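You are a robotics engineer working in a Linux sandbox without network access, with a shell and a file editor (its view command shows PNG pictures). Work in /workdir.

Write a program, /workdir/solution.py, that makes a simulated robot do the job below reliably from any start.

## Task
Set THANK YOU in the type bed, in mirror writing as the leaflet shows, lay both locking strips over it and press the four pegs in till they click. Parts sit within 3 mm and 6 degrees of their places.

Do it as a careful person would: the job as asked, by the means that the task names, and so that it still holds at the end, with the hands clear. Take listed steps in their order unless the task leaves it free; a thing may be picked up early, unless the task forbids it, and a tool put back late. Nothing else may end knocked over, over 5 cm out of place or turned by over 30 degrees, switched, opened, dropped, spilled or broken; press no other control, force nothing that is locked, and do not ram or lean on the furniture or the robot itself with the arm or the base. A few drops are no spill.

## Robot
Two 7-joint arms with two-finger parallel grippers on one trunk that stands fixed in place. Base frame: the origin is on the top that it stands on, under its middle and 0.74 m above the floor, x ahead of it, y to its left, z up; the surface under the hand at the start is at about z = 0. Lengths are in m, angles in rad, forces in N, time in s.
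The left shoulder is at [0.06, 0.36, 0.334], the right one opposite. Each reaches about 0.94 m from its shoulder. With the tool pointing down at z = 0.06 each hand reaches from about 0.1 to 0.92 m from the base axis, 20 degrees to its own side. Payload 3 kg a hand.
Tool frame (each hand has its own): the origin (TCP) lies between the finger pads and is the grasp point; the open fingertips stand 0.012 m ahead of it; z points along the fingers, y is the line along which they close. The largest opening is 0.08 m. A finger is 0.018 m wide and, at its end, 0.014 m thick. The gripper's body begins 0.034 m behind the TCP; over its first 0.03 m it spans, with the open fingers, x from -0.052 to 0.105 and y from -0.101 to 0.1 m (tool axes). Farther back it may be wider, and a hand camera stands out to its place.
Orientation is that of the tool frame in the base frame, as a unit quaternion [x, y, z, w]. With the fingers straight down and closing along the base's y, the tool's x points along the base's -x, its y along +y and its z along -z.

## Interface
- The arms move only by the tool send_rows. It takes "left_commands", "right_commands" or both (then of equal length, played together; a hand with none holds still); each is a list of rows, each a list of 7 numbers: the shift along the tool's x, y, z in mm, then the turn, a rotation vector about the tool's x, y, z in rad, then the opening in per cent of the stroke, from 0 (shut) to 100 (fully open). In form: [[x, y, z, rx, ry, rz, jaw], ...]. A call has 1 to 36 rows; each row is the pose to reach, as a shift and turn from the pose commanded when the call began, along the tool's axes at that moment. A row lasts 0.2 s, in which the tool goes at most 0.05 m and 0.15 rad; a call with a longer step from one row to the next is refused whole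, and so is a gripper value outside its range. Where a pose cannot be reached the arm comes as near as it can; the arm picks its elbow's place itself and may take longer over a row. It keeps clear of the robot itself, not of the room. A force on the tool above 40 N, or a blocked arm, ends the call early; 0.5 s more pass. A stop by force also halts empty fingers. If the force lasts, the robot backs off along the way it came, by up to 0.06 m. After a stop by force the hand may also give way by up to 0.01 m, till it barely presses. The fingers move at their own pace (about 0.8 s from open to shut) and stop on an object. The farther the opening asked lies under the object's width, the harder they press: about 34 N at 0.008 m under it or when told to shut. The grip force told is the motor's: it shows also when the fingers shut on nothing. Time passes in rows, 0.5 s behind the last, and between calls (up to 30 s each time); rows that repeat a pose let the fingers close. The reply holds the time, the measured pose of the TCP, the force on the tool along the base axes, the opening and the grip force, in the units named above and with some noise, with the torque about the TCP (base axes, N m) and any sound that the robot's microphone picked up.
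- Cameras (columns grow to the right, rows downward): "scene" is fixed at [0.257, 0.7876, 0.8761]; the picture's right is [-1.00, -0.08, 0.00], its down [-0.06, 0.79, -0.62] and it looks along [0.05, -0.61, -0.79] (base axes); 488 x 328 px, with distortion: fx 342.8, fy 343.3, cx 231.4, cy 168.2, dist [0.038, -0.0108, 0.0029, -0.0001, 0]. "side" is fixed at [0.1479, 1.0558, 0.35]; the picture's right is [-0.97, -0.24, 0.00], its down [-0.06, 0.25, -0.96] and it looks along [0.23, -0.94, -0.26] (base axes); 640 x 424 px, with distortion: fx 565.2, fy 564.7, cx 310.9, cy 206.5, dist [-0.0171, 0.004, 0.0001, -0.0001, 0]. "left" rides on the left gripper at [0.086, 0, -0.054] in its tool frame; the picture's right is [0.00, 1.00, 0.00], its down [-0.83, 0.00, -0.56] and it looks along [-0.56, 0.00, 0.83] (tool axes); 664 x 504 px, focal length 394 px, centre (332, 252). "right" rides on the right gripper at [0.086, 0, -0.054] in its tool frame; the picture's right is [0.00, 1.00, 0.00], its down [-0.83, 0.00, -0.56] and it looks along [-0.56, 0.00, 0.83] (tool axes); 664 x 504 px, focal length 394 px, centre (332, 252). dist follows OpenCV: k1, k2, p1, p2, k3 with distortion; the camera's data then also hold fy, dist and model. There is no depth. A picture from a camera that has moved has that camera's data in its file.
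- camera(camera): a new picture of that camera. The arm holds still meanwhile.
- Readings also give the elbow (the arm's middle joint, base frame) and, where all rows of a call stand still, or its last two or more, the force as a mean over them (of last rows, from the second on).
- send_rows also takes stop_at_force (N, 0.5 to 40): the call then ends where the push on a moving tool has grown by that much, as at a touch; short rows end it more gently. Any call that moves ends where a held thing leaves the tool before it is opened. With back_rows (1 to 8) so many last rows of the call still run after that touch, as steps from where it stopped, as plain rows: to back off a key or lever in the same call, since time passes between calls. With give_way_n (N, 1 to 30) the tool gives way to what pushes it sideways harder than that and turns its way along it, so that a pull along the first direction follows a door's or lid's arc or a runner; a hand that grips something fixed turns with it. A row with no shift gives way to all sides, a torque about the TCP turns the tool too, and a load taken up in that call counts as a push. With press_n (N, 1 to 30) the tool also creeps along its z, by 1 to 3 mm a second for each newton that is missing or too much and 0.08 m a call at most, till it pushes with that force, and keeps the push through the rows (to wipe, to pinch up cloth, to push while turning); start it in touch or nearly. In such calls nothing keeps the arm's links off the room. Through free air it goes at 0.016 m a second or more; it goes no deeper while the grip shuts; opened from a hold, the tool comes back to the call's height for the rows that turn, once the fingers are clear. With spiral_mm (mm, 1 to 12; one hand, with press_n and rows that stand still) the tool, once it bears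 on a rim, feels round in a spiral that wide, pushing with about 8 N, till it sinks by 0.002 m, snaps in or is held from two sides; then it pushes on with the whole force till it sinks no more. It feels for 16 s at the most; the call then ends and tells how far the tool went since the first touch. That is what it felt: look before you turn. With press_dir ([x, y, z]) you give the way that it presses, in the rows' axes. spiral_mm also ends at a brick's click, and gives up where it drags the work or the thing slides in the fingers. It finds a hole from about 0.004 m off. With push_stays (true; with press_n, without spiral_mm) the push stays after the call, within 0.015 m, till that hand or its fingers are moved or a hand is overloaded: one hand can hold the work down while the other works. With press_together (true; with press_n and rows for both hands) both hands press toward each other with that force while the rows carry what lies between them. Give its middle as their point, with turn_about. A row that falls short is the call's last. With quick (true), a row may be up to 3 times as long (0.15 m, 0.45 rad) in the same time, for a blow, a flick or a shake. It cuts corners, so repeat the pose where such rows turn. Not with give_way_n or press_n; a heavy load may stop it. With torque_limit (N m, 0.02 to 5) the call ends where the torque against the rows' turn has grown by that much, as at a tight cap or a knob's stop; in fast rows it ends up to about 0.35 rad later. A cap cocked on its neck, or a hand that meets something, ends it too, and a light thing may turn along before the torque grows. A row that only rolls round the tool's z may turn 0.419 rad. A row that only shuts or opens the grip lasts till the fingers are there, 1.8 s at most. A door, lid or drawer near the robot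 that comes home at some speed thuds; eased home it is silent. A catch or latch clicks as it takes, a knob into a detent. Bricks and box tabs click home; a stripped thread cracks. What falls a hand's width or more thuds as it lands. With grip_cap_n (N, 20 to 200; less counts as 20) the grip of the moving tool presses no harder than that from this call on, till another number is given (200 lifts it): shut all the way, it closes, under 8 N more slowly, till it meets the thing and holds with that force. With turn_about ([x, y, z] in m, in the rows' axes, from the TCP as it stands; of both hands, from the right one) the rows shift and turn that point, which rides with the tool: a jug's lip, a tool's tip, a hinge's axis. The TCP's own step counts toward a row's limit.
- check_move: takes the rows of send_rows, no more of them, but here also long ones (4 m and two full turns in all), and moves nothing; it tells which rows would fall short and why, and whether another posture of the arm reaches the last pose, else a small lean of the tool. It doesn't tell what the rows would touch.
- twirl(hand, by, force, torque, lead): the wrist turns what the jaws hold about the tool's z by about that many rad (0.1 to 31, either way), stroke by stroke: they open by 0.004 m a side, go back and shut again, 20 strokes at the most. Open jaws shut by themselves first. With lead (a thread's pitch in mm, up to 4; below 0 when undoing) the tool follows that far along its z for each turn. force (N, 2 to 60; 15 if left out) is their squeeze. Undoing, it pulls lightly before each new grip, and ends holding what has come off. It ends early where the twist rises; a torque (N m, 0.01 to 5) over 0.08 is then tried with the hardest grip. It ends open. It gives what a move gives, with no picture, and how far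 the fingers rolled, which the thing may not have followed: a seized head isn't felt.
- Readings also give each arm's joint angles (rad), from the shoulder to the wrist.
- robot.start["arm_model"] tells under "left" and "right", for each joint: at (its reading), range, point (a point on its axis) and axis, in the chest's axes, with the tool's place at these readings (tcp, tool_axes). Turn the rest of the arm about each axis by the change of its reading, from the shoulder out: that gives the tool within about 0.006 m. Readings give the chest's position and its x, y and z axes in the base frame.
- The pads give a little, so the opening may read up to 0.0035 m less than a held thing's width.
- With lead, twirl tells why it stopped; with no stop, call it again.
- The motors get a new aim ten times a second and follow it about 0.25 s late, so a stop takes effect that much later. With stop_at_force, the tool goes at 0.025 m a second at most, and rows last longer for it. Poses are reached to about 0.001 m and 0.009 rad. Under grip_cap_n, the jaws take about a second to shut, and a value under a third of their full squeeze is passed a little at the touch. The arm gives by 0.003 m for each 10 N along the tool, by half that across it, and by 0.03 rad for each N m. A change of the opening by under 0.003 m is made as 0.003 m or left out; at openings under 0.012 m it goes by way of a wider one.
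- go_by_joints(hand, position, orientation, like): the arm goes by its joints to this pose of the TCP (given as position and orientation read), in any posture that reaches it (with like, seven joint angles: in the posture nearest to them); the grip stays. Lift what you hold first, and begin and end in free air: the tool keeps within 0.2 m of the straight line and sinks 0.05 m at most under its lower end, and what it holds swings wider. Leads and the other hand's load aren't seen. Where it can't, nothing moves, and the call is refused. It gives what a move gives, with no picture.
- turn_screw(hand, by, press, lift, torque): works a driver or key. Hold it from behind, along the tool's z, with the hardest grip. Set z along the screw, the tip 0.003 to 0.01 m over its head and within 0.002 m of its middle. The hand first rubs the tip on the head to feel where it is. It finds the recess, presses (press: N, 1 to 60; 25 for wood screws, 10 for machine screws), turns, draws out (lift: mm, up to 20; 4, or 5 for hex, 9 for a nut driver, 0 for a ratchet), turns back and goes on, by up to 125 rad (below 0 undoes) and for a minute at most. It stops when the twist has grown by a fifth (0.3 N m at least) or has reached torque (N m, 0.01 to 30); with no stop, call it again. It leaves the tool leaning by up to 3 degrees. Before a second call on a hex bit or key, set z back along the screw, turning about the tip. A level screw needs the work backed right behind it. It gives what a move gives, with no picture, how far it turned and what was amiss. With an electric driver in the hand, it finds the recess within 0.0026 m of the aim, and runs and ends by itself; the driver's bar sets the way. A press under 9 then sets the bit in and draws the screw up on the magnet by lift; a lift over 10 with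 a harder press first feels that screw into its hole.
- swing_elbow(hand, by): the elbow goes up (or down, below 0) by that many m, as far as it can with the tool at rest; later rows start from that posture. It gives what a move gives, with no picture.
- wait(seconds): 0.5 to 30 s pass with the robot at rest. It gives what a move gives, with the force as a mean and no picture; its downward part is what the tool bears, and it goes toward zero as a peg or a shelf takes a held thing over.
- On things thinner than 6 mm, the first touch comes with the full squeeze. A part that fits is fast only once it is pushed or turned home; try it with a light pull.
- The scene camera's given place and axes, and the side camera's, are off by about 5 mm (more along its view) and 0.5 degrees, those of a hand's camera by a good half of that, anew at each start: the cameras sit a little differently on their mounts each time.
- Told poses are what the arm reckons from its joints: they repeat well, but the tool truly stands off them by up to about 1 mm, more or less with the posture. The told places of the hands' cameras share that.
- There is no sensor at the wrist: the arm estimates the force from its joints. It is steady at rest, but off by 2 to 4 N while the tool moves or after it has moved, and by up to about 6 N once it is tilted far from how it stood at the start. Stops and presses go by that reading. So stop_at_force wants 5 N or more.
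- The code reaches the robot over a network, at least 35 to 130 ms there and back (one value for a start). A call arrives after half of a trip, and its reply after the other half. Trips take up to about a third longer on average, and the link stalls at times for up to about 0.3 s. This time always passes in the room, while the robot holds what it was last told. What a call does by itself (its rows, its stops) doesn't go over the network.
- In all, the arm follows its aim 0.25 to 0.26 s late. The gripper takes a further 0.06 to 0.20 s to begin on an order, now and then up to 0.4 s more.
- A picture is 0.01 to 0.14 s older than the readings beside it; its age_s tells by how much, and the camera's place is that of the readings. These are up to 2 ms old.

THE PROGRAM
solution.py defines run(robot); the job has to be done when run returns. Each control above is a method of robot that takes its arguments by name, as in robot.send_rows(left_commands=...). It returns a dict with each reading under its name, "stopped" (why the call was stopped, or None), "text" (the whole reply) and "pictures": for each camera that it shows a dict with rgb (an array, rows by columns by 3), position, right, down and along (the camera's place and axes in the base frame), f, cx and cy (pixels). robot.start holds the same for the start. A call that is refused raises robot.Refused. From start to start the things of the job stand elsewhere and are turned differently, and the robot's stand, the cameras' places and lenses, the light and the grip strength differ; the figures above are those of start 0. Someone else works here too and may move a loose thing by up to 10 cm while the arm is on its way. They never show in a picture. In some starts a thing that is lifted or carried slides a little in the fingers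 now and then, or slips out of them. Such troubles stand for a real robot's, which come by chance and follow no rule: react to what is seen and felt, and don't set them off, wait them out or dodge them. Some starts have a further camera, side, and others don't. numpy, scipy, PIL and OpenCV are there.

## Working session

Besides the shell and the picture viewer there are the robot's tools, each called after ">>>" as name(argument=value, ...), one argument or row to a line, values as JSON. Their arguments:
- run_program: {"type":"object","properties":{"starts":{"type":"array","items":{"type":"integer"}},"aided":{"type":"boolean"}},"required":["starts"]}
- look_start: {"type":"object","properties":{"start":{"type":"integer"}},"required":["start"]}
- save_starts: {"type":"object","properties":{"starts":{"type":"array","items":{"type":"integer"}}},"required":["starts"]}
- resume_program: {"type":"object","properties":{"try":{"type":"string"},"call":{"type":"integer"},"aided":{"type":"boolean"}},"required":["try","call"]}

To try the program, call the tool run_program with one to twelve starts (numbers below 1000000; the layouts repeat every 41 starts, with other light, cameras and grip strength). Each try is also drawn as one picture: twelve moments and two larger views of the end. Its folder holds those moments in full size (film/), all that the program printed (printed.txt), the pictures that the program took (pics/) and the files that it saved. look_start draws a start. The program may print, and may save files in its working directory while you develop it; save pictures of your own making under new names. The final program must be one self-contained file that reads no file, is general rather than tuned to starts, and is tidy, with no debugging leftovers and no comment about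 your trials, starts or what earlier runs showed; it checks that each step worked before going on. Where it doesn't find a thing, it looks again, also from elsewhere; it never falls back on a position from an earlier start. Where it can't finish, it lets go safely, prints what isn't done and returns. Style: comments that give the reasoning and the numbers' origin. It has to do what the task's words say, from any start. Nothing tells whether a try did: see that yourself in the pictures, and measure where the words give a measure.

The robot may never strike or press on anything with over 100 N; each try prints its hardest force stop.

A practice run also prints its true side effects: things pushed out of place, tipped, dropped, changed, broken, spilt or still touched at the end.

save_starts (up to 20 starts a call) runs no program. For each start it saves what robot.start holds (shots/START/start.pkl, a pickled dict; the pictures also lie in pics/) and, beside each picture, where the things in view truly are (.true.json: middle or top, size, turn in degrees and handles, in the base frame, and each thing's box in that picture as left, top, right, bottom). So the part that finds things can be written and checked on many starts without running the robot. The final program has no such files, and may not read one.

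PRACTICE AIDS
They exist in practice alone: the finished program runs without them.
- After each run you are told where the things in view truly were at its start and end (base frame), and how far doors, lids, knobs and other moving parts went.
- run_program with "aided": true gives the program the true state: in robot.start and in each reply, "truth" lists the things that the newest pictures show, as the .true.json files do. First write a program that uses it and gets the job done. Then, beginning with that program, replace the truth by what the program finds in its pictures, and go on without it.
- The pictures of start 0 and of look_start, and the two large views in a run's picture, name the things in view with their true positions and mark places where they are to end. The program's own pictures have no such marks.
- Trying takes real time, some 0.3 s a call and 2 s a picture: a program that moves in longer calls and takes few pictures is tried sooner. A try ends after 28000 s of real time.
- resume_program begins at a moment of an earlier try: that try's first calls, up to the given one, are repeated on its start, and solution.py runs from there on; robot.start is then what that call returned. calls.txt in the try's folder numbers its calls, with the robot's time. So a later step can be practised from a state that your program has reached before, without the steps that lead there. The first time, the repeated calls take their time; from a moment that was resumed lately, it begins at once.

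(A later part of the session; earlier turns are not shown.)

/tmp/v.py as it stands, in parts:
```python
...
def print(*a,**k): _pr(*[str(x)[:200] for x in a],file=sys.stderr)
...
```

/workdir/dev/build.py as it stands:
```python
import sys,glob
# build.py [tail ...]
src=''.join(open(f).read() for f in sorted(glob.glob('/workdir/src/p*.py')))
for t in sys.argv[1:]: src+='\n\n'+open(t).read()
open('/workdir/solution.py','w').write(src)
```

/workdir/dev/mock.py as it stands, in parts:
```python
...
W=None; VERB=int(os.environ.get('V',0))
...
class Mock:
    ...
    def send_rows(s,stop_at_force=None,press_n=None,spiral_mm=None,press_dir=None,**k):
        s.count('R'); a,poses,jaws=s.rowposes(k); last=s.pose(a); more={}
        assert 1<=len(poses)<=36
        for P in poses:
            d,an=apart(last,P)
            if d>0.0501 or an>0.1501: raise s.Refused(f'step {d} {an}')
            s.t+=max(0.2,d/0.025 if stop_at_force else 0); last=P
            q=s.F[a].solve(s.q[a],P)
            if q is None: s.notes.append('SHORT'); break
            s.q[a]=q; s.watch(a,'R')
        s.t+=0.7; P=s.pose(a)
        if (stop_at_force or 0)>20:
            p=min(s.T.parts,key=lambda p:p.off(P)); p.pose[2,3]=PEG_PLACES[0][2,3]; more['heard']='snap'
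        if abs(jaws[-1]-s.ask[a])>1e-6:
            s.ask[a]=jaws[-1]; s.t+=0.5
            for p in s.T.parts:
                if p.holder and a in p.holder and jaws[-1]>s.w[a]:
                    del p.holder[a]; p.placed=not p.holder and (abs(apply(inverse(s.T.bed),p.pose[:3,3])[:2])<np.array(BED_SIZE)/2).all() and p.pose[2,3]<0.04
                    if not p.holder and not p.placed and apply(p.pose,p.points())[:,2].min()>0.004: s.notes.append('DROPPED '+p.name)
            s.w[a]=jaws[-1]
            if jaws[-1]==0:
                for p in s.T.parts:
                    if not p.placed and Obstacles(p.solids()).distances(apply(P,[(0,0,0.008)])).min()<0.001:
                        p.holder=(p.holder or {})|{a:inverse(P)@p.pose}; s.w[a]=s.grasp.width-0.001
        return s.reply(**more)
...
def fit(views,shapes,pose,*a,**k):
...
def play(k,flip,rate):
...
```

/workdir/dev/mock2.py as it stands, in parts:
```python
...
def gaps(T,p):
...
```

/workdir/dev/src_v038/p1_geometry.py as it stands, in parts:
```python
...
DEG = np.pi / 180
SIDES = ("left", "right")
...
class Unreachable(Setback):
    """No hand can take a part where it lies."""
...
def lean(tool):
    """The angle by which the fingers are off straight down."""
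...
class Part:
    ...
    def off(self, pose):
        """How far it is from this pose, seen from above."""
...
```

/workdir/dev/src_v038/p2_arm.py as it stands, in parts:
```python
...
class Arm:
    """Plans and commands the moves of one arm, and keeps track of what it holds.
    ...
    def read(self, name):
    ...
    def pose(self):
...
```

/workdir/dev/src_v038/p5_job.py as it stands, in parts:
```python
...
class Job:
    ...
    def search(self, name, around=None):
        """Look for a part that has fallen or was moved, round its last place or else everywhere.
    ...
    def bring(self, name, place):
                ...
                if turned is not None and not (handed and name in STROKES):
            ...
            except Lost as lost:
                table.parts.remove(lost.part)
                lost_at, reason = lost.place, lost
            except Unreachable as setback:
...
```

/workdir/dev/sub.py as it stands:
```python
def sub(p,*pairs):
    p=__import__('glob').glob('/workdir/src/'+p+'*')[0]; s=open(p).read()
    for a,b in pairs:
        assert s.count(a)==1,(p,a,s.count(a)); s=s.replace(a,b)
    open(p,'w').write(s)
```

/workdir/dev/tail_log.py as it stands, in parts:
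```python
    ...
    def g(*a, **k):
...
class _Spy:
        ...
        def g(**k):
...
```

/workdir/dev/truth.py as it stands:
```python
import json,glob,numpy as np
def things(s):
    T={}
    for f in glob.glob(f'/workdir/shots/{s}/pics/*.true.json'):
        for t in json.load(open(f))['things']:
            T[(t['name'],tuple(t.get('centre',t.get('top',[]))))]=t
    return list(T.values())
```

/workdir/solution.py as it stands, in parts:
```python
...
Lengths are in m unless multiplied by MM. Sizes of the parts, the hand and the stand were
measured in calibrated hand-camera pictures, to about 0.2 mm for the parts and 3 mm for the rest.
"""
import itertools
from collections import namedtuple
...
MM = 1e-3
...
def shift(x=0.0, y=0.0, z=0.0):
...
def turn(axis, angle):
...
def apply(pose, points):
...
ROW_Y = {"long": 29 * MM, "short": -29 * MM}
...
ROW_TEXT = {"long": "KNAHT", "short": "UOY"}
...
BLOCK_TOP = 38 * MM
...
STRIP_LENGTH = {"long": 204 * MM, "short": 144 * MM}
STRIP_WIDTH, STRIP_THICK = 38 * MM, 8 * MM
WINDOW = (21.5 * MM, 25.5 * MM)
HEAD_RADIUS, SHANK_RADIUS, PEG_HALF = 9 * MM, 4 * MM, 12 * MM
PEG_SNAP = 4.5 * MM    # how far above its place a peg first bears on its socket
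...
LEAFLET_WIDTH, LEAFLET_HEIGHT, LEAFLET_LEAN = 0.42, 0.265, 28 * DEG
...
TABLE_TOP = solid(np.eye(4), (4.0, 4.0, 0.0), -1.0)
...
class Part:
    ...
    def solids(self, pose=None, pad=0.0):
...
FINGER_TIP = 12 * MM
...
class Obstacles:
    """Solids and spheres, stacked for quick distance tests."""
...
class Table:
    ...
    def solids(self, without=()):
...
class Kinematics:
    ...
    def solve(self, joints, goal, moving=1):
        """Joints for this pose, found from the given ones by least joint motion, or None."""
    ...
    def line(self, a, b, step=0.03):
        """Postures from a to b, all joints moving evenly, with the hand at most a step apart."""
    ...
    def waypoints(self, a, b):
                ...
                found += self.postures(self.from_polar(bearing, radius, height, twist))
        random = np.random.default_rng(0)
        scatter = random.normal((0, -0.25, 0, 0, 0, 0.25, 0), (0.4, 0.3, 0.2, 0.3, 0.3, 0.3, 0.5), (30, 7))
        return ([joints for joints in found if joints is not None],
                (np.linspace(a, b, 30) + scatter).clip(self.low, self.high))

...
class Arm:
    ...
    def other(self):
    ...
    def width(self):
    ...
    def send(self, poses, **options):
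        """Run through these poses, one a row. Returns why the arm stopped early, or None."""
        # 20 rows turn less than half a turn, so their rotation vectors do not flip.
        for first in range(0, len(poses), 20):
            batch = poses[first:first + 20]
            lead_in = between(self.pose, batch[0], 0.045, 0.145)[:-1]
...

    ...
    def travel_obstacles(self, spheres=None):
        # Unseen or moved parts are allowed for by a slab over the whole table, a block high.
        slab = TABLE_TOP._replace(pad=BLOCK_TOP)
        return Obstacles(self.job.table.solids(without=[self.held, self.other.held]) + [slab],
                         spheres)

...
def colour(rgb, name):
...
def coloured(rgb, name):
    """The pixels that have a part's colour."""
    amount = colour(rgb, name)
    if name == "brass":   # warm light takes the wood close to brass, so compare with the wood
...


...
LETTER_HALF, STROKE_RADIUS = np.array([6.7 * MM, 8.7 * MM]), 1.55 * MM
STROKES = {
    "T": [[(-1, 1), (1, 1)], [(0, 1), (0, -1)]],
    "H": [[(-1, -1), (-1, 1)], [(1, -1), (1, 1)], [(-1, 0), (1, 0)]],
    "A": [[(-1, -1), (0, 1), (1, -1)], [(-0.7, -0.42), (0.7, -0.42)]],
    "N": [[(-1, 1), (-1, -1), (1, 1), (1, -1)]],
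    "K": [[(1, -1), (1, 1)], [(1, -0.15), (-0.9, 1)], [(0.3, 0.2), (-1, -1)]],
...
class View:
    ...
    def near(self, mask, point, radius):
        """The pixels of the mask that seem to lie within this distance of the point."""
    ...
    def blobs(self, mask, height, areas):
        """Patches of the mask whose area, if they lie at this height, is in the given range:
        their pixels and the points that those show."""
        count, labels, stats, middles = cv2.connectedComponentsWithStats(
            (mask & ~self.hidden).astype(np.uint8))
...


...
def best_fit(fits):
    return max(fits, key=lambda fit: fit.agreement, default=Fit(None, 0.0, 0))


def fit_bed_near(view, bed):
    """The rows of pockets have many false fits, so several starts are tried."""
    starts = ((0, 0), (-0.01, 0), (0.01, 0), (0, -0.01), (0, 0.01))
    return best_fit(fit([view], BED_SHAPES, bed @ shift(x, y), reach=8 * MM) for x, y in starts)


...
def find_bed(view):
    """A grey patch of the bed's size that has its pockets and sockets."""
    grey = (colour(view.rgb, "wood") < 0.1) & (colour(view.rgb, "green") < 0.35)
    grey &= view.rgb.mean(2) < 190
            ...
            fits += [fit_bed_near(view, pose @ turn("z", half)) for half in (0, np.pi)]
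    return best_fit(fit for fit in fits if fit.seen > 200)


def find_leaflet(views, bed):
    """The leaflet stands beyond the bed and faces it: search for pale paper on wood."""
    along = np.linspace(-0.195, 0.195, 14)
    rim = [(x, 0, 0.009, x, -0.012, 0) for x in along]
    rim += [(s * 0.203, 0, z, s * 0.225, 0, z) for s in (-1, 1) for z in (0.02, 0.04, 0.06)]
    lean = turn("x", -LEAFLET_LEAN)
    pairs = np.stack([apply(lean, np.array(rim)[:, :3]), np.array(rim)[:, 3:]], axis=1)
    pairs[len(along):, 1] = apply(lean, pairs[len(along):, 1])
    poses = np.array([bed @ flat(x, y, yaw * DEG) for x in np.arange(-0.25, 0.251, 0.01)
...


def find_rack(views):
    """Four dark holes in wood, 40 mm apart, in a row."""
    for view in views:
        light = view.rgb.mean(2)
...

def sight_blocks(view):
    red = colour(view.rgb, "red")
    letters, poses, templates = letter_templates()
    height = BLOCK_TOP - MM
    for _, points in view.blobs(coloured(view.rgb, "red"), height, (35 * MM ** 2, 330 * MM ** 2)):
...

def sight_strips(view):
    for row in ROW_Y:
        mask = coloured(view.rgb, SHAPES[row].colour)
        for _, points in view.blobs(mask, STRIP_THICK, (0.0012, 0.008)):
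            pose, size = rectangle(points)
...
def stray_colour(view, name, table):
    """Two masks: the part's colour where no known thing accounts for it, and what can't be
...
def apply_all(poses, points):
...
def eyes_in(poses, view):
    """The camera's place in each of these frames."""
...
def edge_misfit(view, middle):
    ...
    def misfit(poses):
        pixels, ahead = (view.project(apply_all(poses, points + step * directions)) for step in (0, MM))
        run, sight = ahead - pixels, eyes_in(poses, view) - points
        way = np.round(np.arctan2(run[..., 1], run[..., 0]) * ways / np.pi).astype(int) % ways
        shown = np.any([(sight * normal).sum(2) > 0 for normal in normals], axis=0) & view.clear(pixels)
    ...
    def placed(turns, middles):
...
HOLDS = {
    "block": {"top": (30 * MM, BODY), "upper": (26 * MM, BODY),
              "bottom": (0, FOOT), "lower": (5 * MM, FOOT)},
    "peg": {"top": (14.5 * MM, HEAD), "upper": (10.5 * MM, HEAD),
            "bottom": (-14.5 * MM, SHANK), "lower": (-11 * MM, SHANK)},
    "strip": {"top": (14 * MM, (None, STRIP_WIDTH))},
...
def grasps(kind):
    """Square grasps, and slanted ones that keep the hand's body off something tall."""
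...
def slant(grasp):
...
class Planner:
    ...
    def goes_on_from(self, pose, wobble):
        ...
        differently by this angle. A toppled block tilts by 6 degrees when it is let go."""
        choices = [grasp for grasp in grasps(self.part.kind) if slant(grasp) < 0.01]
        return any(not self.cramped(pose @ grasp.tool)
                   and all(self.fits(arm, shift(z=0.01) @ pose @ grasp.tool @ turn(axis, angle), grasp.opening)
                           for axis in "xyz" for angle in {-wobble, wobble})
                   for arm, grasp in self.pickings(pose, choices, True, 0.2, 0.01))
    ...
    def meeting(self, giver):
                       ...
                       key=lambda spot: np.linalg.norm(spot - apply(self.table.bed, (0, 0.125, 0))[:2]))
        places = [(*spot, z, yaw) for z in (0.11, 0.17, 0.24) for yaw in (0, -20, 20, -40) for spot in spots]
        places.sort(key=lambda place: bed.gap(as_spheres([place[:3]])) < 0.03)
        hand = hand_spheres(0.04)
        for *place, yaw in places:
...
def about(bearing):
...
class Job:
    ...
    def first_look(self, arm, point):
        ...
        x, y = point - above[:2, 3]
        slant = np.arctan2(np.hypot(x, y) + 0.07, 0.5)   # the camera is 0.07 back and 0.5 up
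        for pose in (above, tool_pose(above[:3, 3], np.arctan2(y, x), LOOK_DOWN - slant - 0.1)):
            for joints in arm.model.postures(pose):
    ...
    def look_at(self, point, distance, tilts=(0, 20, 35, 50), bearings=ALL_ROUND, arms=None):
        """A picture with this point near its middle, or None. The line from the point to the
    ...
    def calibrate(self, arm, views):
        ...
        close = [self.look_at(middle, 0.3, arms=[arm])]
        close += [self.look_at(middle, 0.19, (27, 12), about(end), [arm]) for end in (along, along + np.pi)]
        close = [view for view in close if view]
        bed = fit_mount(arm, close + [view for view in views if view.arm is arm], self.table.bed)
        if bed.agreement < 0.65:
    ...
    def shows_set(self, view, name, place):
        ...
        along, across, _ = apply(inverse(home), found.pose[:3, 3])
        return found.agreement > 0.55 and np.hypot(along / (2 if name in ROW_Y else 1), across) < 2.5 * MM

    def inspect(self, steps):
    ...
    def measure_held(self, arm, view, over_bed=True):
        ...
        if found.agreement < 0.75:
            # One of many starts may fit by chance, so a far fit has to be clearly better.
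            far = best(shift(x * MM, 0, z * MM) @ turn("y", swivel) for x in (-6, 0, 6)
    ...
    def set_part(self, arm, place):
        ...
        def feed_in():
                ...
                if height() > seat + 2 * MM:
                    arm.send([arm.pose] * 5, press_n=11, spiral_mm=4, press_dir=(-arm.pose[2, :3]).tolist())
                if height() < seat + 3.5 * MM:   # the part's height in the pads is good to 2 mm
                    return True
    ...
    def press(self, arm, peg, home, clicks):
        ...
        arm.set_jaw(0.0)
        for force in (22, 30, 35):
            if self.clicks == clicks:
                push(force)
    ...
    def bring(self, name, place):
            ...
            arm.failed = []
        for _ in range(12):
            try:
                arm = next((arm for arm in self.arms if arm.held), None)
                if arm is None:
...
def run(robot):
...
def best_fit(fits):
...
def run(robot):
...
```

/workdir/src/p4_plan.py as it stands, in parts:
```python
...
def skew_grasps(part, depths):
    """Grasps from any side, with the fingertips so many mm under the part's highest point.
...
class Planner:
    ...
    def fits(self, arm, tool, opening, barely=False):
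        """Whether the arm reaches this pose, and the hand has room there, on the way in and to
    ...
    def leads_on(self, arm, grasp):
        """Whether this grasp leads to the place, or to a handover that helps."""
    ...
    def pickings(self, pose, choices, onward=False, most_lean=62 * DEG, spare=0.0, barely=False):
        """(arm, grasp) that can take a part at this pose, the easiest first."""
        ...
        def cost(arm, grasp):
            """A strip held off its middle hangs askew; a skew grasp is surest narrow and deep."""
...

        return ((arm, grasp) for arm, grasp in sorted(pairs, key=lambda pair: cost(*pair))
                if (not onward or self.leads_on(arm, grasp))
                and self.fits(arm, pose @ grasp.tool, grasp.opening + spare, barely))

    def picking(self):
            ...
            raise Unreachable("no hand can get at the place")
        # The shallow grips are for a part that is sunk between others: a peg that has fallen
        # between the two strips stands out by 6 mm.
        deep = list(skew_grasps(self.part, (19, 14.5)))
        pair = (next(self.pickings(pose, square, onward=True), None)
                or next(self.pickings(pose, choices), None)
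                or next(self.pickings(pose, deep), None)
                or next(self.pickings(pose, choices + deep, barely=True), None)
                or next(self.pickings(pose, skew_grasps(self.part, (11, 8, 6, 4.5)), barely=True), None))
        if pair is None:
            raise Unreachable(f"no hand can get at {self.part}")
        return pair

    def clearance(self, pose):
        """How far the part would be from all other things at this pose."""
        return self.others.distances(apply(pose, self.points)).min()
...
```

```bash
cd /workdir && cat > dev/m2sum.py <<'EOF'
import re,sys,collections,numpy as np
L=[l for f in sys.argv[1:] for l in open(f)]
print('ok',sum(' OK ' in l for l in L),'fail',[l[:150] for l in L if 'FAIL' in l or 'Traceback' in l])
G=collections.defaultdict(list); N=collections.Counter()
for l in L:
    if ' OK ' not in l: continue
    seed=l.split()[1]; a=l.split('|')
    for k,v,t in re.findall(r'([JR] \w+):(-?\d+)(@\d+)?',a[1]): G[k].append((int(v),seed+t))
    for n in re.findall(r'\[([^\]\[]*(?:\[[^\]]*\])?[^\]\[]*)\]',a[2]): N[re.sub(r'\[.*\]|block \w|left|right','',n)]+=1
    for n in re.findall(r'SHORT|DROPPED|dev|SEARCH\w*?G|cal\w\d',a[2]): N[n]+=1
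for k,v in G.items(): print(k,sorted(v)[:6])
print(N)
print('t',np.percentile([int(re.search(r' t(\d+)',l)[1]) for l in L if ' OK ' in l],[50,90,100]))
EOF
python dev/m2sum.py /tmp/m2a.txt /tmp/m2b.txt
```

```text
ok 158 fail ['seed 35 35 FAIL Not done (the long strip is not in its place: the left hand missed the long strip). Still to be set: the long strip, a peg, a peg, a p', 'seed 149 26 FAIL Not done (a peg is not in its place: the left hand missed a peg; a peg is not in its place: the left hand missed a peg). Still to be ']
J arm [(3, '140@253'), (4, '143@487'), (4, '71@280'), (5, '5@156'), (6, '106@454'), (6, '133@98')]
J hand [(0, '120@4'), (0, '161@4'), (0, '38@4'), (0, '79@4'), (2, '10@328'), (2, '34@176')]
J other [(-14, '24@305'), (-10, '117@404'), (-9, '18@373'), (-9, '62@304'), (-8, '114@305'), (-5, '108@54')]
R arm [(3, '106@362'), (3, '10@255'), (3, '112@373'), (3, '140@266'), (3, '151@157'), (3, '97@302')]
J load [(11, '138'), (11, '58'), (14, '0'), (14, '1'), (14, '10'), (14, '100')]
Counter({'the  hand has no free way to ': 9, 'the  hand missed the short strip': 4, 'no hand can get at the place': 4, 'SEARCHpegG': 1})
t [761.  858.3 965. ]
```

```bash
cd /workdir && grep -h "get at the place" /tmp/m2?.txt | sed -E 's/ z\[.*\| J arm[^|]*\|/ /' | cut -c1-420; cat > /tmp/v.py <<'EOF'
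import sys
seed,name=int(sys.argv[1]),sys.argv[2]
sys.argv=['x','0','0','0']
exec(open('dev/mock2.py').read())
SEED=seed
_g=Arm.grip
def grip2(self,part,g,ih):
    r=_g(self,part,g,ih)
    if not r and getattr(W,'c',0)<4:
        W.c=getattr(W,'c',0)+1; T=part.pose@g.tool
        print(self.side,g.hold,g.width,part.pose[:3,3],'tool',T[:3,3],lean(T)/DEG, {k:round(v,3) for k,v in gaps(W.T,min(W.T.parts,key=lambda p:p.off(part.pose))).items()})
    return r
Arm.grip=grip2
_pr=print
def print(*a,**k): _pr(*[str(x)[:200] for x in a],file=sys.stderr)
play(seed%41,0,0)
EOF
OMP_NUM_THREADS=1 python /tmp/v.py 149 peg 2>&1 | cut -c1-300
```

```text
seed 39 39 OK  ~H ~A ~N ~Y ~O ~short ~peg [no hand can get at the place] 
seed 80 39 OK  ~A ~N ~Y ~short [no hand can get at the place] ~peg 
seed 121 39 OK  ~A ~N ~O ~short ~peg [no hand can get at the place] 
seed 162 39 OK  ~T ~A ~K ~Y ~O ~U ~short [no hand can get at the place] 
left skew 0.012141563518920595 [ 0.151 -0.28   0.009] tool [ 0.156 -0.283  0.028] 35.0 {'stand': np.float64(0.011), 'leaf': np.float64(0.398), 'bed': np.float64(0.187), 'parts': np.float64(0.061)}
left skew 0.015209714297544974 [ 0.151 -0.28   0.009] tool [ 0.156 -0.283  0.028] 35.0 {'stand': np.float64(0.011), 'leaf': np.float64(0.398), 'bed': np.float64(0.187), 'parts': np.float64(0.061)}
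left skew 0.025823754219098827 [ 0.151 -0.28   0.009] tool [ 0.151 -0.28   0.027] 35.0 {'stand': np.float64(0.011), 'leaf': np.float64(0.398), 'bed': np.float64(0.187), 'parts': np.float64(0.061)}
right skew 0.015000020291629612 [ 0.151 -0.28   0.009] tool [ 0.158 -0.283  0.028] 54.0 {'stand': np.float64(0.011), 'leaf': np.float64(0.398), 'bed': np.float64(0.187), 'parts': np.float64(0.061)}
Not done (a peg is not in its place: the left hand missed a peg; a peg is not in its place: the left hand missed a peg). Still to be set: a peg, a peg.
26 FAIL  z[0.1  0.12 0.13] {(42, 0, 11)} t1908 cpu153 J375 P316 Pcali6 Psurv49 R670 Pinsp5 | J arm:39 J hand:18 J other:-5@54 R arm:16 J load:14 | ~H [the left hand missed a peg] [the left hand missed a peg] [the left hand missed a peg] [the right hand missed a peg] [the right hand missed a peg] [th
```

```bash
cd /workdir && cat > /tmp/v.py <<'EOF'
import sys
exec(open('dev/mock.py').read().split("if __name__")[0])
D=[]
for k in range(41):
    m=Mock(k,0,0)
    for p in m.T.parts:
        if p.name in 'EL' or p.name in m.missing: continue
        D.append((round(min(np.linalg.norm(p.pose[:2,3]-m.K[a].shoulder[:2]) for a in SIDES),3),k,p.name))
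print([(float(a),b,c) for a,b,c in sorted(D)[:10]])
EOF
OMP_NUM_THREADS=1 python /tmp/v.py
```

```text
[(0.118, 38, 'U'), (0.126, 18, 'O'), (0.127, 40, 'H'), (0.132, 0, 'O'), (0.133, 39, 'O'), (0.135, 39, 'K'), (0.139, 35, 'H'), (0.141, 16, 'A'), (0.143, 2, 'A'), (0.144, 22, 'K')]
```

```bash
cd /workdir && cat > /tmp/e2.py <<'EOF'
exec(open('dev/sub.py').read())
sub('p4',
('''        # The shallow grips are for a part that is sunk between others: a peg that has fallen
        # between the two strips stands out by 6 mm.
        deep = list(skew_grasps(self.part, (19, 14.5)))
        pair = (next(self.pickings(pose, square, onward=True), None)
                or next(self.pickings(pose, choices), None)
                or next(self.pickings(pose, deep), None)
                or next(self.pickings(pose, choices + deep, barely=True), None)
                or next(self.pickings(pose, skew_grasps(self.part, (11, 8, 6, 4.5)), barely=True), None))
        if pair is None:
            raise Unreachable(f"no hand can get at {self.part}")
        return pair
''','''        deep = list(skew_grasps(self.part, (19, 14.5)))
        offers = [self.pickings(pose, square, onward=True), self.pickings(pose, choices),
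                  self.pickings(pose, deep), self.pickings(pose, choices + deep, barely=True)]
        # The shallow grips are for a part that is sunk between others: a peg that has fallen
        # between the two strips stands out by 6 mm.
        offers += [self.pickings(pose, skew_grasps(self.part, [depth]), barely=True)
                   for depth in (11, 8, 6, 4.5)]
        pair = next(itertools.chain(*offers), None)
        if pair is None:
            raise Unreachable(f"no hand can get at {self.part}")
        return pair
'''),
('''        return ((arm, grasp) for arm, grasp in sorted(pairs, key=lambda pair: cost(*pair))
                if (not onward or self.leads_on(arm, grasp))
                and self.fits(arm, pose @ grasp.tool, grasp.opening + spare, barely))
''','''        for arm, grasp in sorted(pairs, key=lambda pair: cost(*pair)):
            if ((not onward or self.leads_on(arm, grasp))
                    and self.fits(arm, pose @ grasp.tool, grasp.opening + spare, barely)):
                yield arm, grasp
'''))
sub('p5',('''                table.parts.remove(lost.part)
''','''                table.parts = [each for each in table.parts if each is not lost.part]
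'''))
EOF
python /tmp/e2.py && sed -i 's/distances(apply(P,\[(0,0,0.008)\])).min()<0.001/distances(apply(P,[(0,0,0.008),(0.007,0,0.01),(-0.007,0,0.01)])).min()<0.001/' dev/mock.py && cat > /tmp/v.py <<'EOF'
import sys
seed=int(sys.argv[1])
sys.argv=['x','0','0','0']
exec(open('dev/mock2.py').read())
SEED=seed
_g=Arm.grip
def grip2(self,part,g,ih):
    r=_g(self,part,g,ih)
    if g.hold=='skew' or not r:
        T=part.pose@g.tool
        print(r,self.side,g.hold,round(g.width,4),part.pose[:3,3],'tool',T[:3,3],lean(T)/DEG)
    return r
Arm.grip=grip2
_pr=print
def print(*a,**k): _pr(*[str(x)[:200] for x in a],file=sys.stderr)
play(seed%41,0,0)
EOF
(OMP_NUM_THREADS=1 python /tmp/v.py 149 2>&1 | cut -c1-200 | head -12) & OMP_NUM_THREADS=1 python /tmp/v.py 35 2>&1 | cut -c1-200 | head; wait
```

```text
True left skew 0.0241 [ 0.151 -0.28   0.009] tool [ 0.153 -0.278  0.022] 35.0
Done: THANK YOU is set, both strips lie over it and all four pegs clicked.
26 FAIL  z[0.11 0.12 0.13] {(42, 0, 11)} t706 cpu15 J140 P164 Pcali6 Psurv15 R222 Pinsp3 | J arm:39 J hand:7@635 J other:-5@54 R arm:27 J load:14 | ~H ~peg 
Done: THANK YOU is set, both strips lie over it and all four pegs clicked.
35 FAIL  z[0.11 0.13 0.19] {(38, 5, 11)} t778 cpu18 J147 P172 Pcali6 Psurv11 R252 Pinsp3 | J arm:8@445 J hand:3@0 J other:41 R arm:8@453 J load:14 | ~T ~H ~N ~U ~long 
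```

```bash
cd /workdir && cat > /tmp/e3.py <<'EOF'
exec(open('dev/sub.py').read())
sub('p3',('''so several starts are tried."""
    starts = (''','''so several first guesses are tried."""
    guesses = ('''),('for x, y in starts)','for x, y in guesses)'))
sub('p5',('One of many starts may fit','One of many guesses may fit'))
EOF
python /tmp/e3.py; python dev/build.py && wc -l solution.py && awk '{ if (length($0)>104) c++; if (length($0)>m) m=length($0)} END {print "over104:",c,"max",m}' solution.py; awk 'length($0)>106 {print FILENAME": "FNR": "length($0)}' src/*.py; grep -n -i "start\|trial\|earlier\|debug\|print(\|open(\|TODO" solution.py | cut -c1-150; python - <<'EOF'
import ast,re,collections
src=open('/workdir/solution.py').read(); t=ast.parse(src)
names=collections.Counter(re.findall(r'[A-Za-z_]\w*',re.sub(r'#.*|"""[\s\S]*?"""','',src)))
defs=[n.name for n in ast.walk(t) if isinstance(n,(ast.FunctionDef,ast.ClassDef))]+[x.id for n in ast.walk(t) if isinstance(n,ast.Assign) for tt in n.targets for x in ast.walk(tt) if isinstance(x,ast.Name)]+[a.asname or a.name for n in ast.walk(t) if isinstance(n,(ast.Import,ast.ImportFrom)) for a in n.names]
print('used once:',sorted({d for d in defs if names[d]<2}))
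for f in ast.walk(t):
    if isinstance(f,ast.FunctionDef):
        loads={x.id for x in ast.walk(f) if isinstance(x,ast.Name) and isinstance(x.ctx,ast.Load)}
        st={x.id for x in ast.walk(f) if isinstance(x,ast.Name) and isinstance(x.ctx,ast.Store)}|{a.arg for a in f.args.args}
        u=st-loads-{'_','self'}
        if u: print(f.name,u)
        sh=st&{n.name for n in t.body if isinstance(n,(ast.FunctionDef,ast.ClassDef))}
        if sh: print('shadows',f.name,sh)
EOF
```

```text
2268 solution.py
over104: 13 max 111
src/p2_arm.py: 109: 107
src/p4_plan.py: 185: 111
src/p4_plan.py: 226: 109
src/p5_job.py: 97: 108
src/p5_job.py: 178: 107
src/p5_job.py: 386: 108
473:        solutions = (self.solve(start.clip(self.low, self.high), goal, moving)
474:                     for start, moving in tries)
528:        start = job.robot.start
529:        chest = shift(*start["chest position"])
530:        chest[:3, :3] = np.array(start["chest axes"]).T
531:        self.model = Kinematics(start["arm_model"][side], chest)
737:        # A leg costs its time, counted in rad, with 0.6 for starting and stopping. Only the legs
1072:    the camera's frame. They start at 0 and are expected within `spread`. The search narrows
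1760:        self.robot, self.reply, self.clicks = robot, robot.start, 0
1891:                if any(np.linalg.norm(rough - earlier) < 0.025 for earlier in tried):
2257:            print("Done: THANK YOU is set, both strips lie over it and all four pegs clicked.")
2261:            print(f"Not done ({setback}). Still to be set: {', '.join(missing)}.")
used once: ['__str__']
shadows find_bed {'fit'}
shadows find_leaflet {'lean'}
shadows edge_misfit {'run'}
shadows travel_obstacles {'slab'}
blobs {'count'}
shadows misfit {'run'}
shadows first_look {'slant'}
feed_in {'bed'}
```

```bash
cd /workdir && (OMP_NUM_THREADS=1 timeout 560 python dev/mock2.py 0.04 200 216 > /tmp/m2c.txt 2>&1 &) ; OMP_NUM_THREADS=1 timeout 560 python dev/mock2.py 0.04 216 232 > /tmp/m2d.txt 2>&1; sleep 10; python dev/m2sum.py /tmp/m2c.txt /tmp/m2d.txt
```

```text
ok 31 fail []
J arm [(6, '213@129'), (6, '219@505'), (7, '203@687'), (8, '208'), (9, '220'), (10, '216')]
J hand [(0, '202@4'), (2, '215@308'), (2, '216@459'), (2, '218@657'), (4, '207@737'), (4, '210@86')]
J other [(-9, '208@402'), (-5, '201@62'), (-5, '231@54'), (-2, '203@193'), (6, '200@42'), (6, '206@44')]
R arm [(4, '203@710'), (4, '213@128'), (4, '215@665'), (4, '228@245'), (5, '219@514'), (5, '231@655')]
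J load [(14, '200'), (14, '203'), (14, '204'), (14, '205'), (14, '206'), (14, '207')]
Counter({'a peg slipped out of the  hand': 25, ' slipped out of the  hand': 20, 'a peg is no longer where it was': 19, 'the  hand has no free way to ': 12, ' is no longer where it was': 3, 'the short strip slipped out of the  hand': 3, 'the long strip slipped out of the  hand': 2, 'no hand can get at the place': 1, 'a peg is not in its place: the  hand has no free way to ': 1})
t [ 879. 1016. 1109.]
```

```bash
cd /workdir && cat > /tmp/e4.py <<'EOF'
exec(open('dev/sub.py').read())
sub('p2',
('''        solutions = (self.solve(start.clip(self.low, self.high), goal, moving)
                     for start, moving in tries)''','''        solutions = (self.solve(guess.clip(self.low, self.high), goal, moving)
                     for guess, moving in tries)'''),
('''        random = np.random.default_rng(0)
        scatter = random.normal((0, -0.25, 0, 0, 0, 0.25, 0), (0.4, 0.3, 0.2, 0.3, 0.3, 0.3, 0.5), (30, 7))
''','''        scatter = np.random.default_rng(0).normal(
            (0, -0.25, 0, 0, 0, 0.25, 0), (0.4, 0.3, 0.2, 0.3, 0.3, 0.3, 0.5), (30, 7))
'''),
('''        slab = TABLE_TOP._replace(pad=BLOCK_TOP)
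        return Obstacles(self.job.table.solids(without=[self.held, self.other.held]) + [slab],''',
'''        layer = TABLE_TOP._replace(pad=BLOCK_TOP)
        return Obstacles(self.job.table.solids(without=[self.held, self.other.held]) + [layer],'''),
('allowed for by a slab over','allowed for by a layer over'))
sub('p3',
('return best_fit(fit for fit in fits if fit.seen > 200)','return best_fit(each for each in fits if each.seen > 200)'),
('return max(fits, key=lambda fit: fit.agreement,','return max(fits, key=lambda each: each.agreement,'),
('''    lean = turn("x", -LEAFLET_LEAN)
    pairs = np.stack([apply(lean, np.array(rim)[:, :3]), np.array(rim)[:, 3:]], axis=1)
    pairs[len(along):, 1] = apply(lean, pairs[len(along):, 1])''','''    board = turn("x", -LEAFLET_LEAN)
    pairs = np.stack([apply(board, np.array(rim)[:, :3]), np.array(rim)[:, 3:]], axis=1)
    pairs[len(along):, 1] = apply(board, pairs[len(along):, 1])'''),
('''        run, sight = ahead - pixels, eyes_in(poses, view) - points
        way = np.round(np.arctan2(run[..., 1], run[..., 0]) * ways''','''        runs, sight = ahead - pixels, eyes_in(poses, view) - points
        way = np.round(np.arctan2(runs[..., 1], runs[..., 0]) * ways'''),
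('        count, labels, stats, middles =','        _, labels, stats, middles ='))
sub('p4',
('''                   and all(self.fits(arm, shift(z=0.01) @ pose @ grasp.tool @ turn(axis, angle), grasp.opening)
                           for axis in''','''                   and all(self.fits(arm, raised @ grasp.tool @ turn(axis, angle), grasp.opening)
                           for axis in'''),
('''        choices = [grasp for grasp in grasps(self.part.kind) if slant(grasp) < 0.01]
        return any(''','''        choices = [grasp for grasp in grasps(self.part.kind) if slant(grasp) < 0.01]
        raised = shift(z=0.01) @ pose
        return any('''),
('''        places = [(*spot, z, yaw) for z in (0.11, 0.17, 0.24) for yaw in (0, -20, 20, -40) for spot in spots]
''','''        places = [(*spot, z, yaw) for z in (0.11, 0.17, 0.24) for yaw in (0, -20, 20, -40)
                  for spot in spots]
'''))
sub('p5',
('''        slant = np.arctan2(np.hypot(x, y) + 0.07, 0.5)''','''        tilt = np.arctan2(np.hypot(x, y) + 0.07, 0.5)'''),
('LOOK_DOWN - slant - 0.1','LOOK_DOWN - tilt - 0.1'),
('''        close += [self.look_at(middle, 0.19, (27, 12), about(end), [arm]) for end in (along, along + np.pi)]
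''','''        close += [self.look_at(middle, 0.19, (27, 12), about(end), [arm])
                  for end in (along, along + np.pi)]
'''),
('''        return found.agreement > 0.55 and np.hypot(along / (2 if name in ROW_Y else 1), across) < 2.5 * MM
''','''        off = np.hypot(along / (2 if name in ROW_Y else 1), across)
        return found.agreement > 0.55 and off < 2.5 * MM
'''),
('''                    arm.send([arm.pose] * 5, press_n=11, spiral_mm=4, press_dir=(-arm.pose[2, :3]).tolist())
''','''                    down = (-arm.pose[2, :3]).tolist()
                    arm.send([arm.pose] * 5, press_n=11, spiral_mm=4, press_dir=down)
'''))
EOF
python /tmp/e4.py; python dev/build.py; awk 'length($0)>104 {print FNR": "$0}' solution.py; cp -r src dev/src_v042; OMP_NUM_THREADS=1 python dev/mock.py 1 0.03 3 | cut -c1-100
```

```text
729:                 widening = min(room - 1.5 * MM + (0.08 if room > 0 else 0.5) * np.linalg.norm(place - end)
967:         """Which of these pixels are in the picture and not covered by the fingers, or the given mask."""
1284:     for pixels, _ in view.blobs(coloured(view.rgb, "brass"), HEAD_RADIUS, (90 * MM ** 2, 520 * MM ** 2)):
1390:     edges = cv2.Canny(*((1000 * slope).astype(np.int16) for slope in (dx, dy)), 120, 240, L2gradient=True)
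1477:         tries = placed(Rotation.from_rotvec(0.2 * steps[:, :3]) * Rotation.from_matrix(tries[:, :3, :3]),
1921:             if len(views) == 3 and sum(len(look.near(stray_colour(look, name, self.table)[0], point, 0.04))
2159:         touch = home @ shift(z=PEG_SNAP + PEG_HALF + FINGER_TIP - HOLDS["peg"]["top"][0]) @ arm.grasp.tool
3 OK z[0.1  0.13 0.17] {(38, 15, 11)} t925 cpu27 J181 P190 Pcali6 Psurv12 R288 Pinsp3 Psear3 | J arm
```

```bash
cd /workdir && cat > /tmp/e5.py <<'EOF'
exec(open('dev/sub.py').read())
sub('p1',
('''measured in calibrated hand-camera pictures, to about 0.2 mm for the parts and 3 mm for the rest.
''','''measured in calibrated hand-camera pictures, to about 0.2 mm for the parts and 3 mm for the rest.
Moves near things stop at a force of 6 N or more, as the reading is off by up to 4 N in motion.
'''))
sub('p2',
('''                widening = min(room - 1.5 * MM + (0.08 if room > 0 else 0.5) * np.linalg.norm(place - end)
                               for end, room in tight)
''','''                widening = min(room + (0.08 if room > 0 else 0.5) * np.linalg.norm(place - end)
                               for end, room in tight) - 1.5 * MM
'''),
('''        # 20 rows turn less than half a turn, so their rotation vectors do not flip.
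''','''        # 20 rows turn less than half a turn, so their rotation vectors do not flip.
        # The lead-in keeps the first row under the robot's limit of 0.05 m and 0.15 rad.
'''))
sub('p3',
('''    """The pixels that have a part's colour."""
''','''    """The pixels that have a part's colour. The limits lie about half way between the wood's
    amount and the part's, and lower for the letters, whose thin strokes blur into the wood."""
'''),
('''"""Which of these pixels are in the picture and not covered by the fingers, or the given mask."""''',
 '''"""Which of these pixels are in the picture and not under the fingers, or the given mask."""'''),
('''    """A grey patch of the bed's size that has its pockets and sockets."""
''','''    """A grey patch of the bed's size (0.027 m2, less its pockets) that has its pockets and
    sockets. Paper is grey too, but brighter."""
'''),
('''    along = np.linspace(-0.195, 0.195, 14)
''','''    # Pairs of points, one 7 to 9 mm inside the paper's lower or side edge and one just outside.
    along = np.linspace(-0.195, 0.195, 14)
'''),
('''    """Four dark holes in wood, 40 mm apart, in a row."""
''','''    """The peg rack, to keep the hands off it: four dark holes in wood, 40 mm apart, in a row."""
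'''),
('''def sight_blocks(view):
''','''def sight_blocks(view):
    """Red patches of a letter's size (80 to 160 mm2, more when blurred or seen aslant) are
    compared with the templates, and the outline decides between the two likest letters."""
'''),
('''def sight_strips(view):
''','''def sight_strips(view):
    """Green or pink patches of a strip's width. Less their windows, the strips' faces are
    0.005 and 0.004 m2."""
'''),
('''    for pixels, _ in view.blobs(coloured(view.rgb, "brass"), HEAD_RADIUS, (90 * MM ** 2, 520 * MM ** 2)):
''','''    areas = (90 * MM ** 2, 520 * MM ** 2)   # it shows 250 to 350 mm2, less where it shines
    for pixels, _ in view.blobs(coloured(view.rgb, "brass"), HEAD_RADIUS, areas):
'''),
('''    edges = cv2.Canny(*((1000 * slope).astype(np.int16) for slope in (dx, dy)), 120, 240, L2gradient=True)
''','''    edges = cv2.Canny(*((1000 * slope).astype(np.int16) for slope in (dx, dy)), 120, 240,
                      L2gradient=True)
'''),
('''        tries = placed(Rotation.from_rotvec(0.2 * steps[:, :3]) * Rotation.from_matrix(tries[:, :3, :3]),
                       apply_all(''','''        turns = Rotation.from_rotvec(0.2 * steps[:, :3]) * Rotation.from_matrix(tries[:, :3, :3])
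        tries = placed(turns, apply_all('''))
sub('p5',
('''            if len(views) == 3 and sum(len(look.near(stray_colour(look, name, self.table)[0], point, 0.04))
                                       for look in views[1:]) < 8:
''','''            if len(views) == 3 and sum(
                    len(look.near(stray_colour(look, name, self.table)[0], point, 0.04))
                    for look in views[1:]) < 8:
'''),
('''        touch = home @ shift(z=PEG_SNAP + PEG_HALF + FINGER_TIP - HOLDS["peg"]["top"][0]) @ arm.grasp.tool
''','''        above_grip = PEG_SNAP + PEG_HALF + FINGER_TIP - HOLDS["peg"]["top"][0]
        touch = home @ shift(z=above_grip) @ arm.grasp.tool
'''),
('''        for force in (22, 30, 35):
''','''        for force in (22, 30, 35):   # no harder than needed, up to the robot's limit of 40 N
'''),
('''        for _ in range(12):
            try:
                arm = next(''','''        for _ in range(12):   # a toppled part takes up to three rounds, and it may fall again
            try:
                arm = next('''))
EOF
python /tmp/e5.py; python - <<'EOF'
exec(open('/workdir/dev/lib.py').read())
# check the areas quoted in the comments
g=np.stack(np.meshgrid(*[np.arange(-16,16,0.1)*MM]*2),-1).reshape(-1,2)
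for l,lines in STROKES.items():
    ink=np.vstack([np.linspace(a,b,40) for line in lines for a,b in zip(line,line[1:])])*LETTER_HALF
    print(l,round((cdist(g,ink).min(1)<STROKE_RADIUS).sum()*0.01),end='; ')
print([STRIP_LENGTH[r]*STRIP_WIDTH-len(ROW_TEXT[r])*WINDOW[0]*WINDOW[1] for r in ROW_Y], np.pi*81, 18*12+8*12)
EOF
python dev/build.py; awk 'length($0)>104 {print FNR": "$0}' solution.py
```

```text
T 102; H 155; A 139; N 175; K 152; Y 101; O 149; U 139; E 167; L 96; [0.00501075, 0.00382725] 254.46900494077323 312
```

```bash
cd /workdir && sed -i "s/(80 to 160 mm2, more when blurred or seen aslant)/(95 to 175 mm2, give or take the blur and the slant)/" src/p3_vision.py && python dev/build.py && awk 'length($0)>104' solution.py; python -c "
import importlib.util as u
s=u.spec_from_file_location('s','solution.py');m=u.module_from_spec(s);s.loader.exec_module(m);print(m.run)"; OMP_NUM_THREADS=1 python dev/mock.py 1 0.03 5 | cut -c1-80; rm -rf dev/src_v042; cp -r src dev/src_v042; md5sum solution.py; tail -22 solution.py
```

```text
<function run at 0x7f7bc0b35300>
5 OK z[0.11 0.13 0.14] {(42, 10, 11)} t950 cpu25 J218 P203 Pcali6 Psurv11 R267 P
14a42cc8843f70dafd0953f678b79bf4  solution.py
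            self.inspect(steps)
            if all(self.table.part_at(*step) for step in steps):
                return
        raise Setback("; ".join(reasons) or "a part does not stay in its place")

    def do(self):
        try:
            self.survey(self.find_work_place())
            for steps in STEPS:
                self.do_step(steps)
            print("Done: THANK YOU is set, both strips lie over it and all four pegs clicked.")
        except Setback as setback:
            missing = [str(Part(name, None)) for steps in STEPS for name, place in steps
                       if not self.table.part_at(name, place)]
            print(f"Not done ({setback}). Still to be set: {', '.join(missing)}.")
        if self.table.leaflet is not None:
            for arm in self.arms:
                arm.park()


def run(robot):
    Job(robot).do()
```

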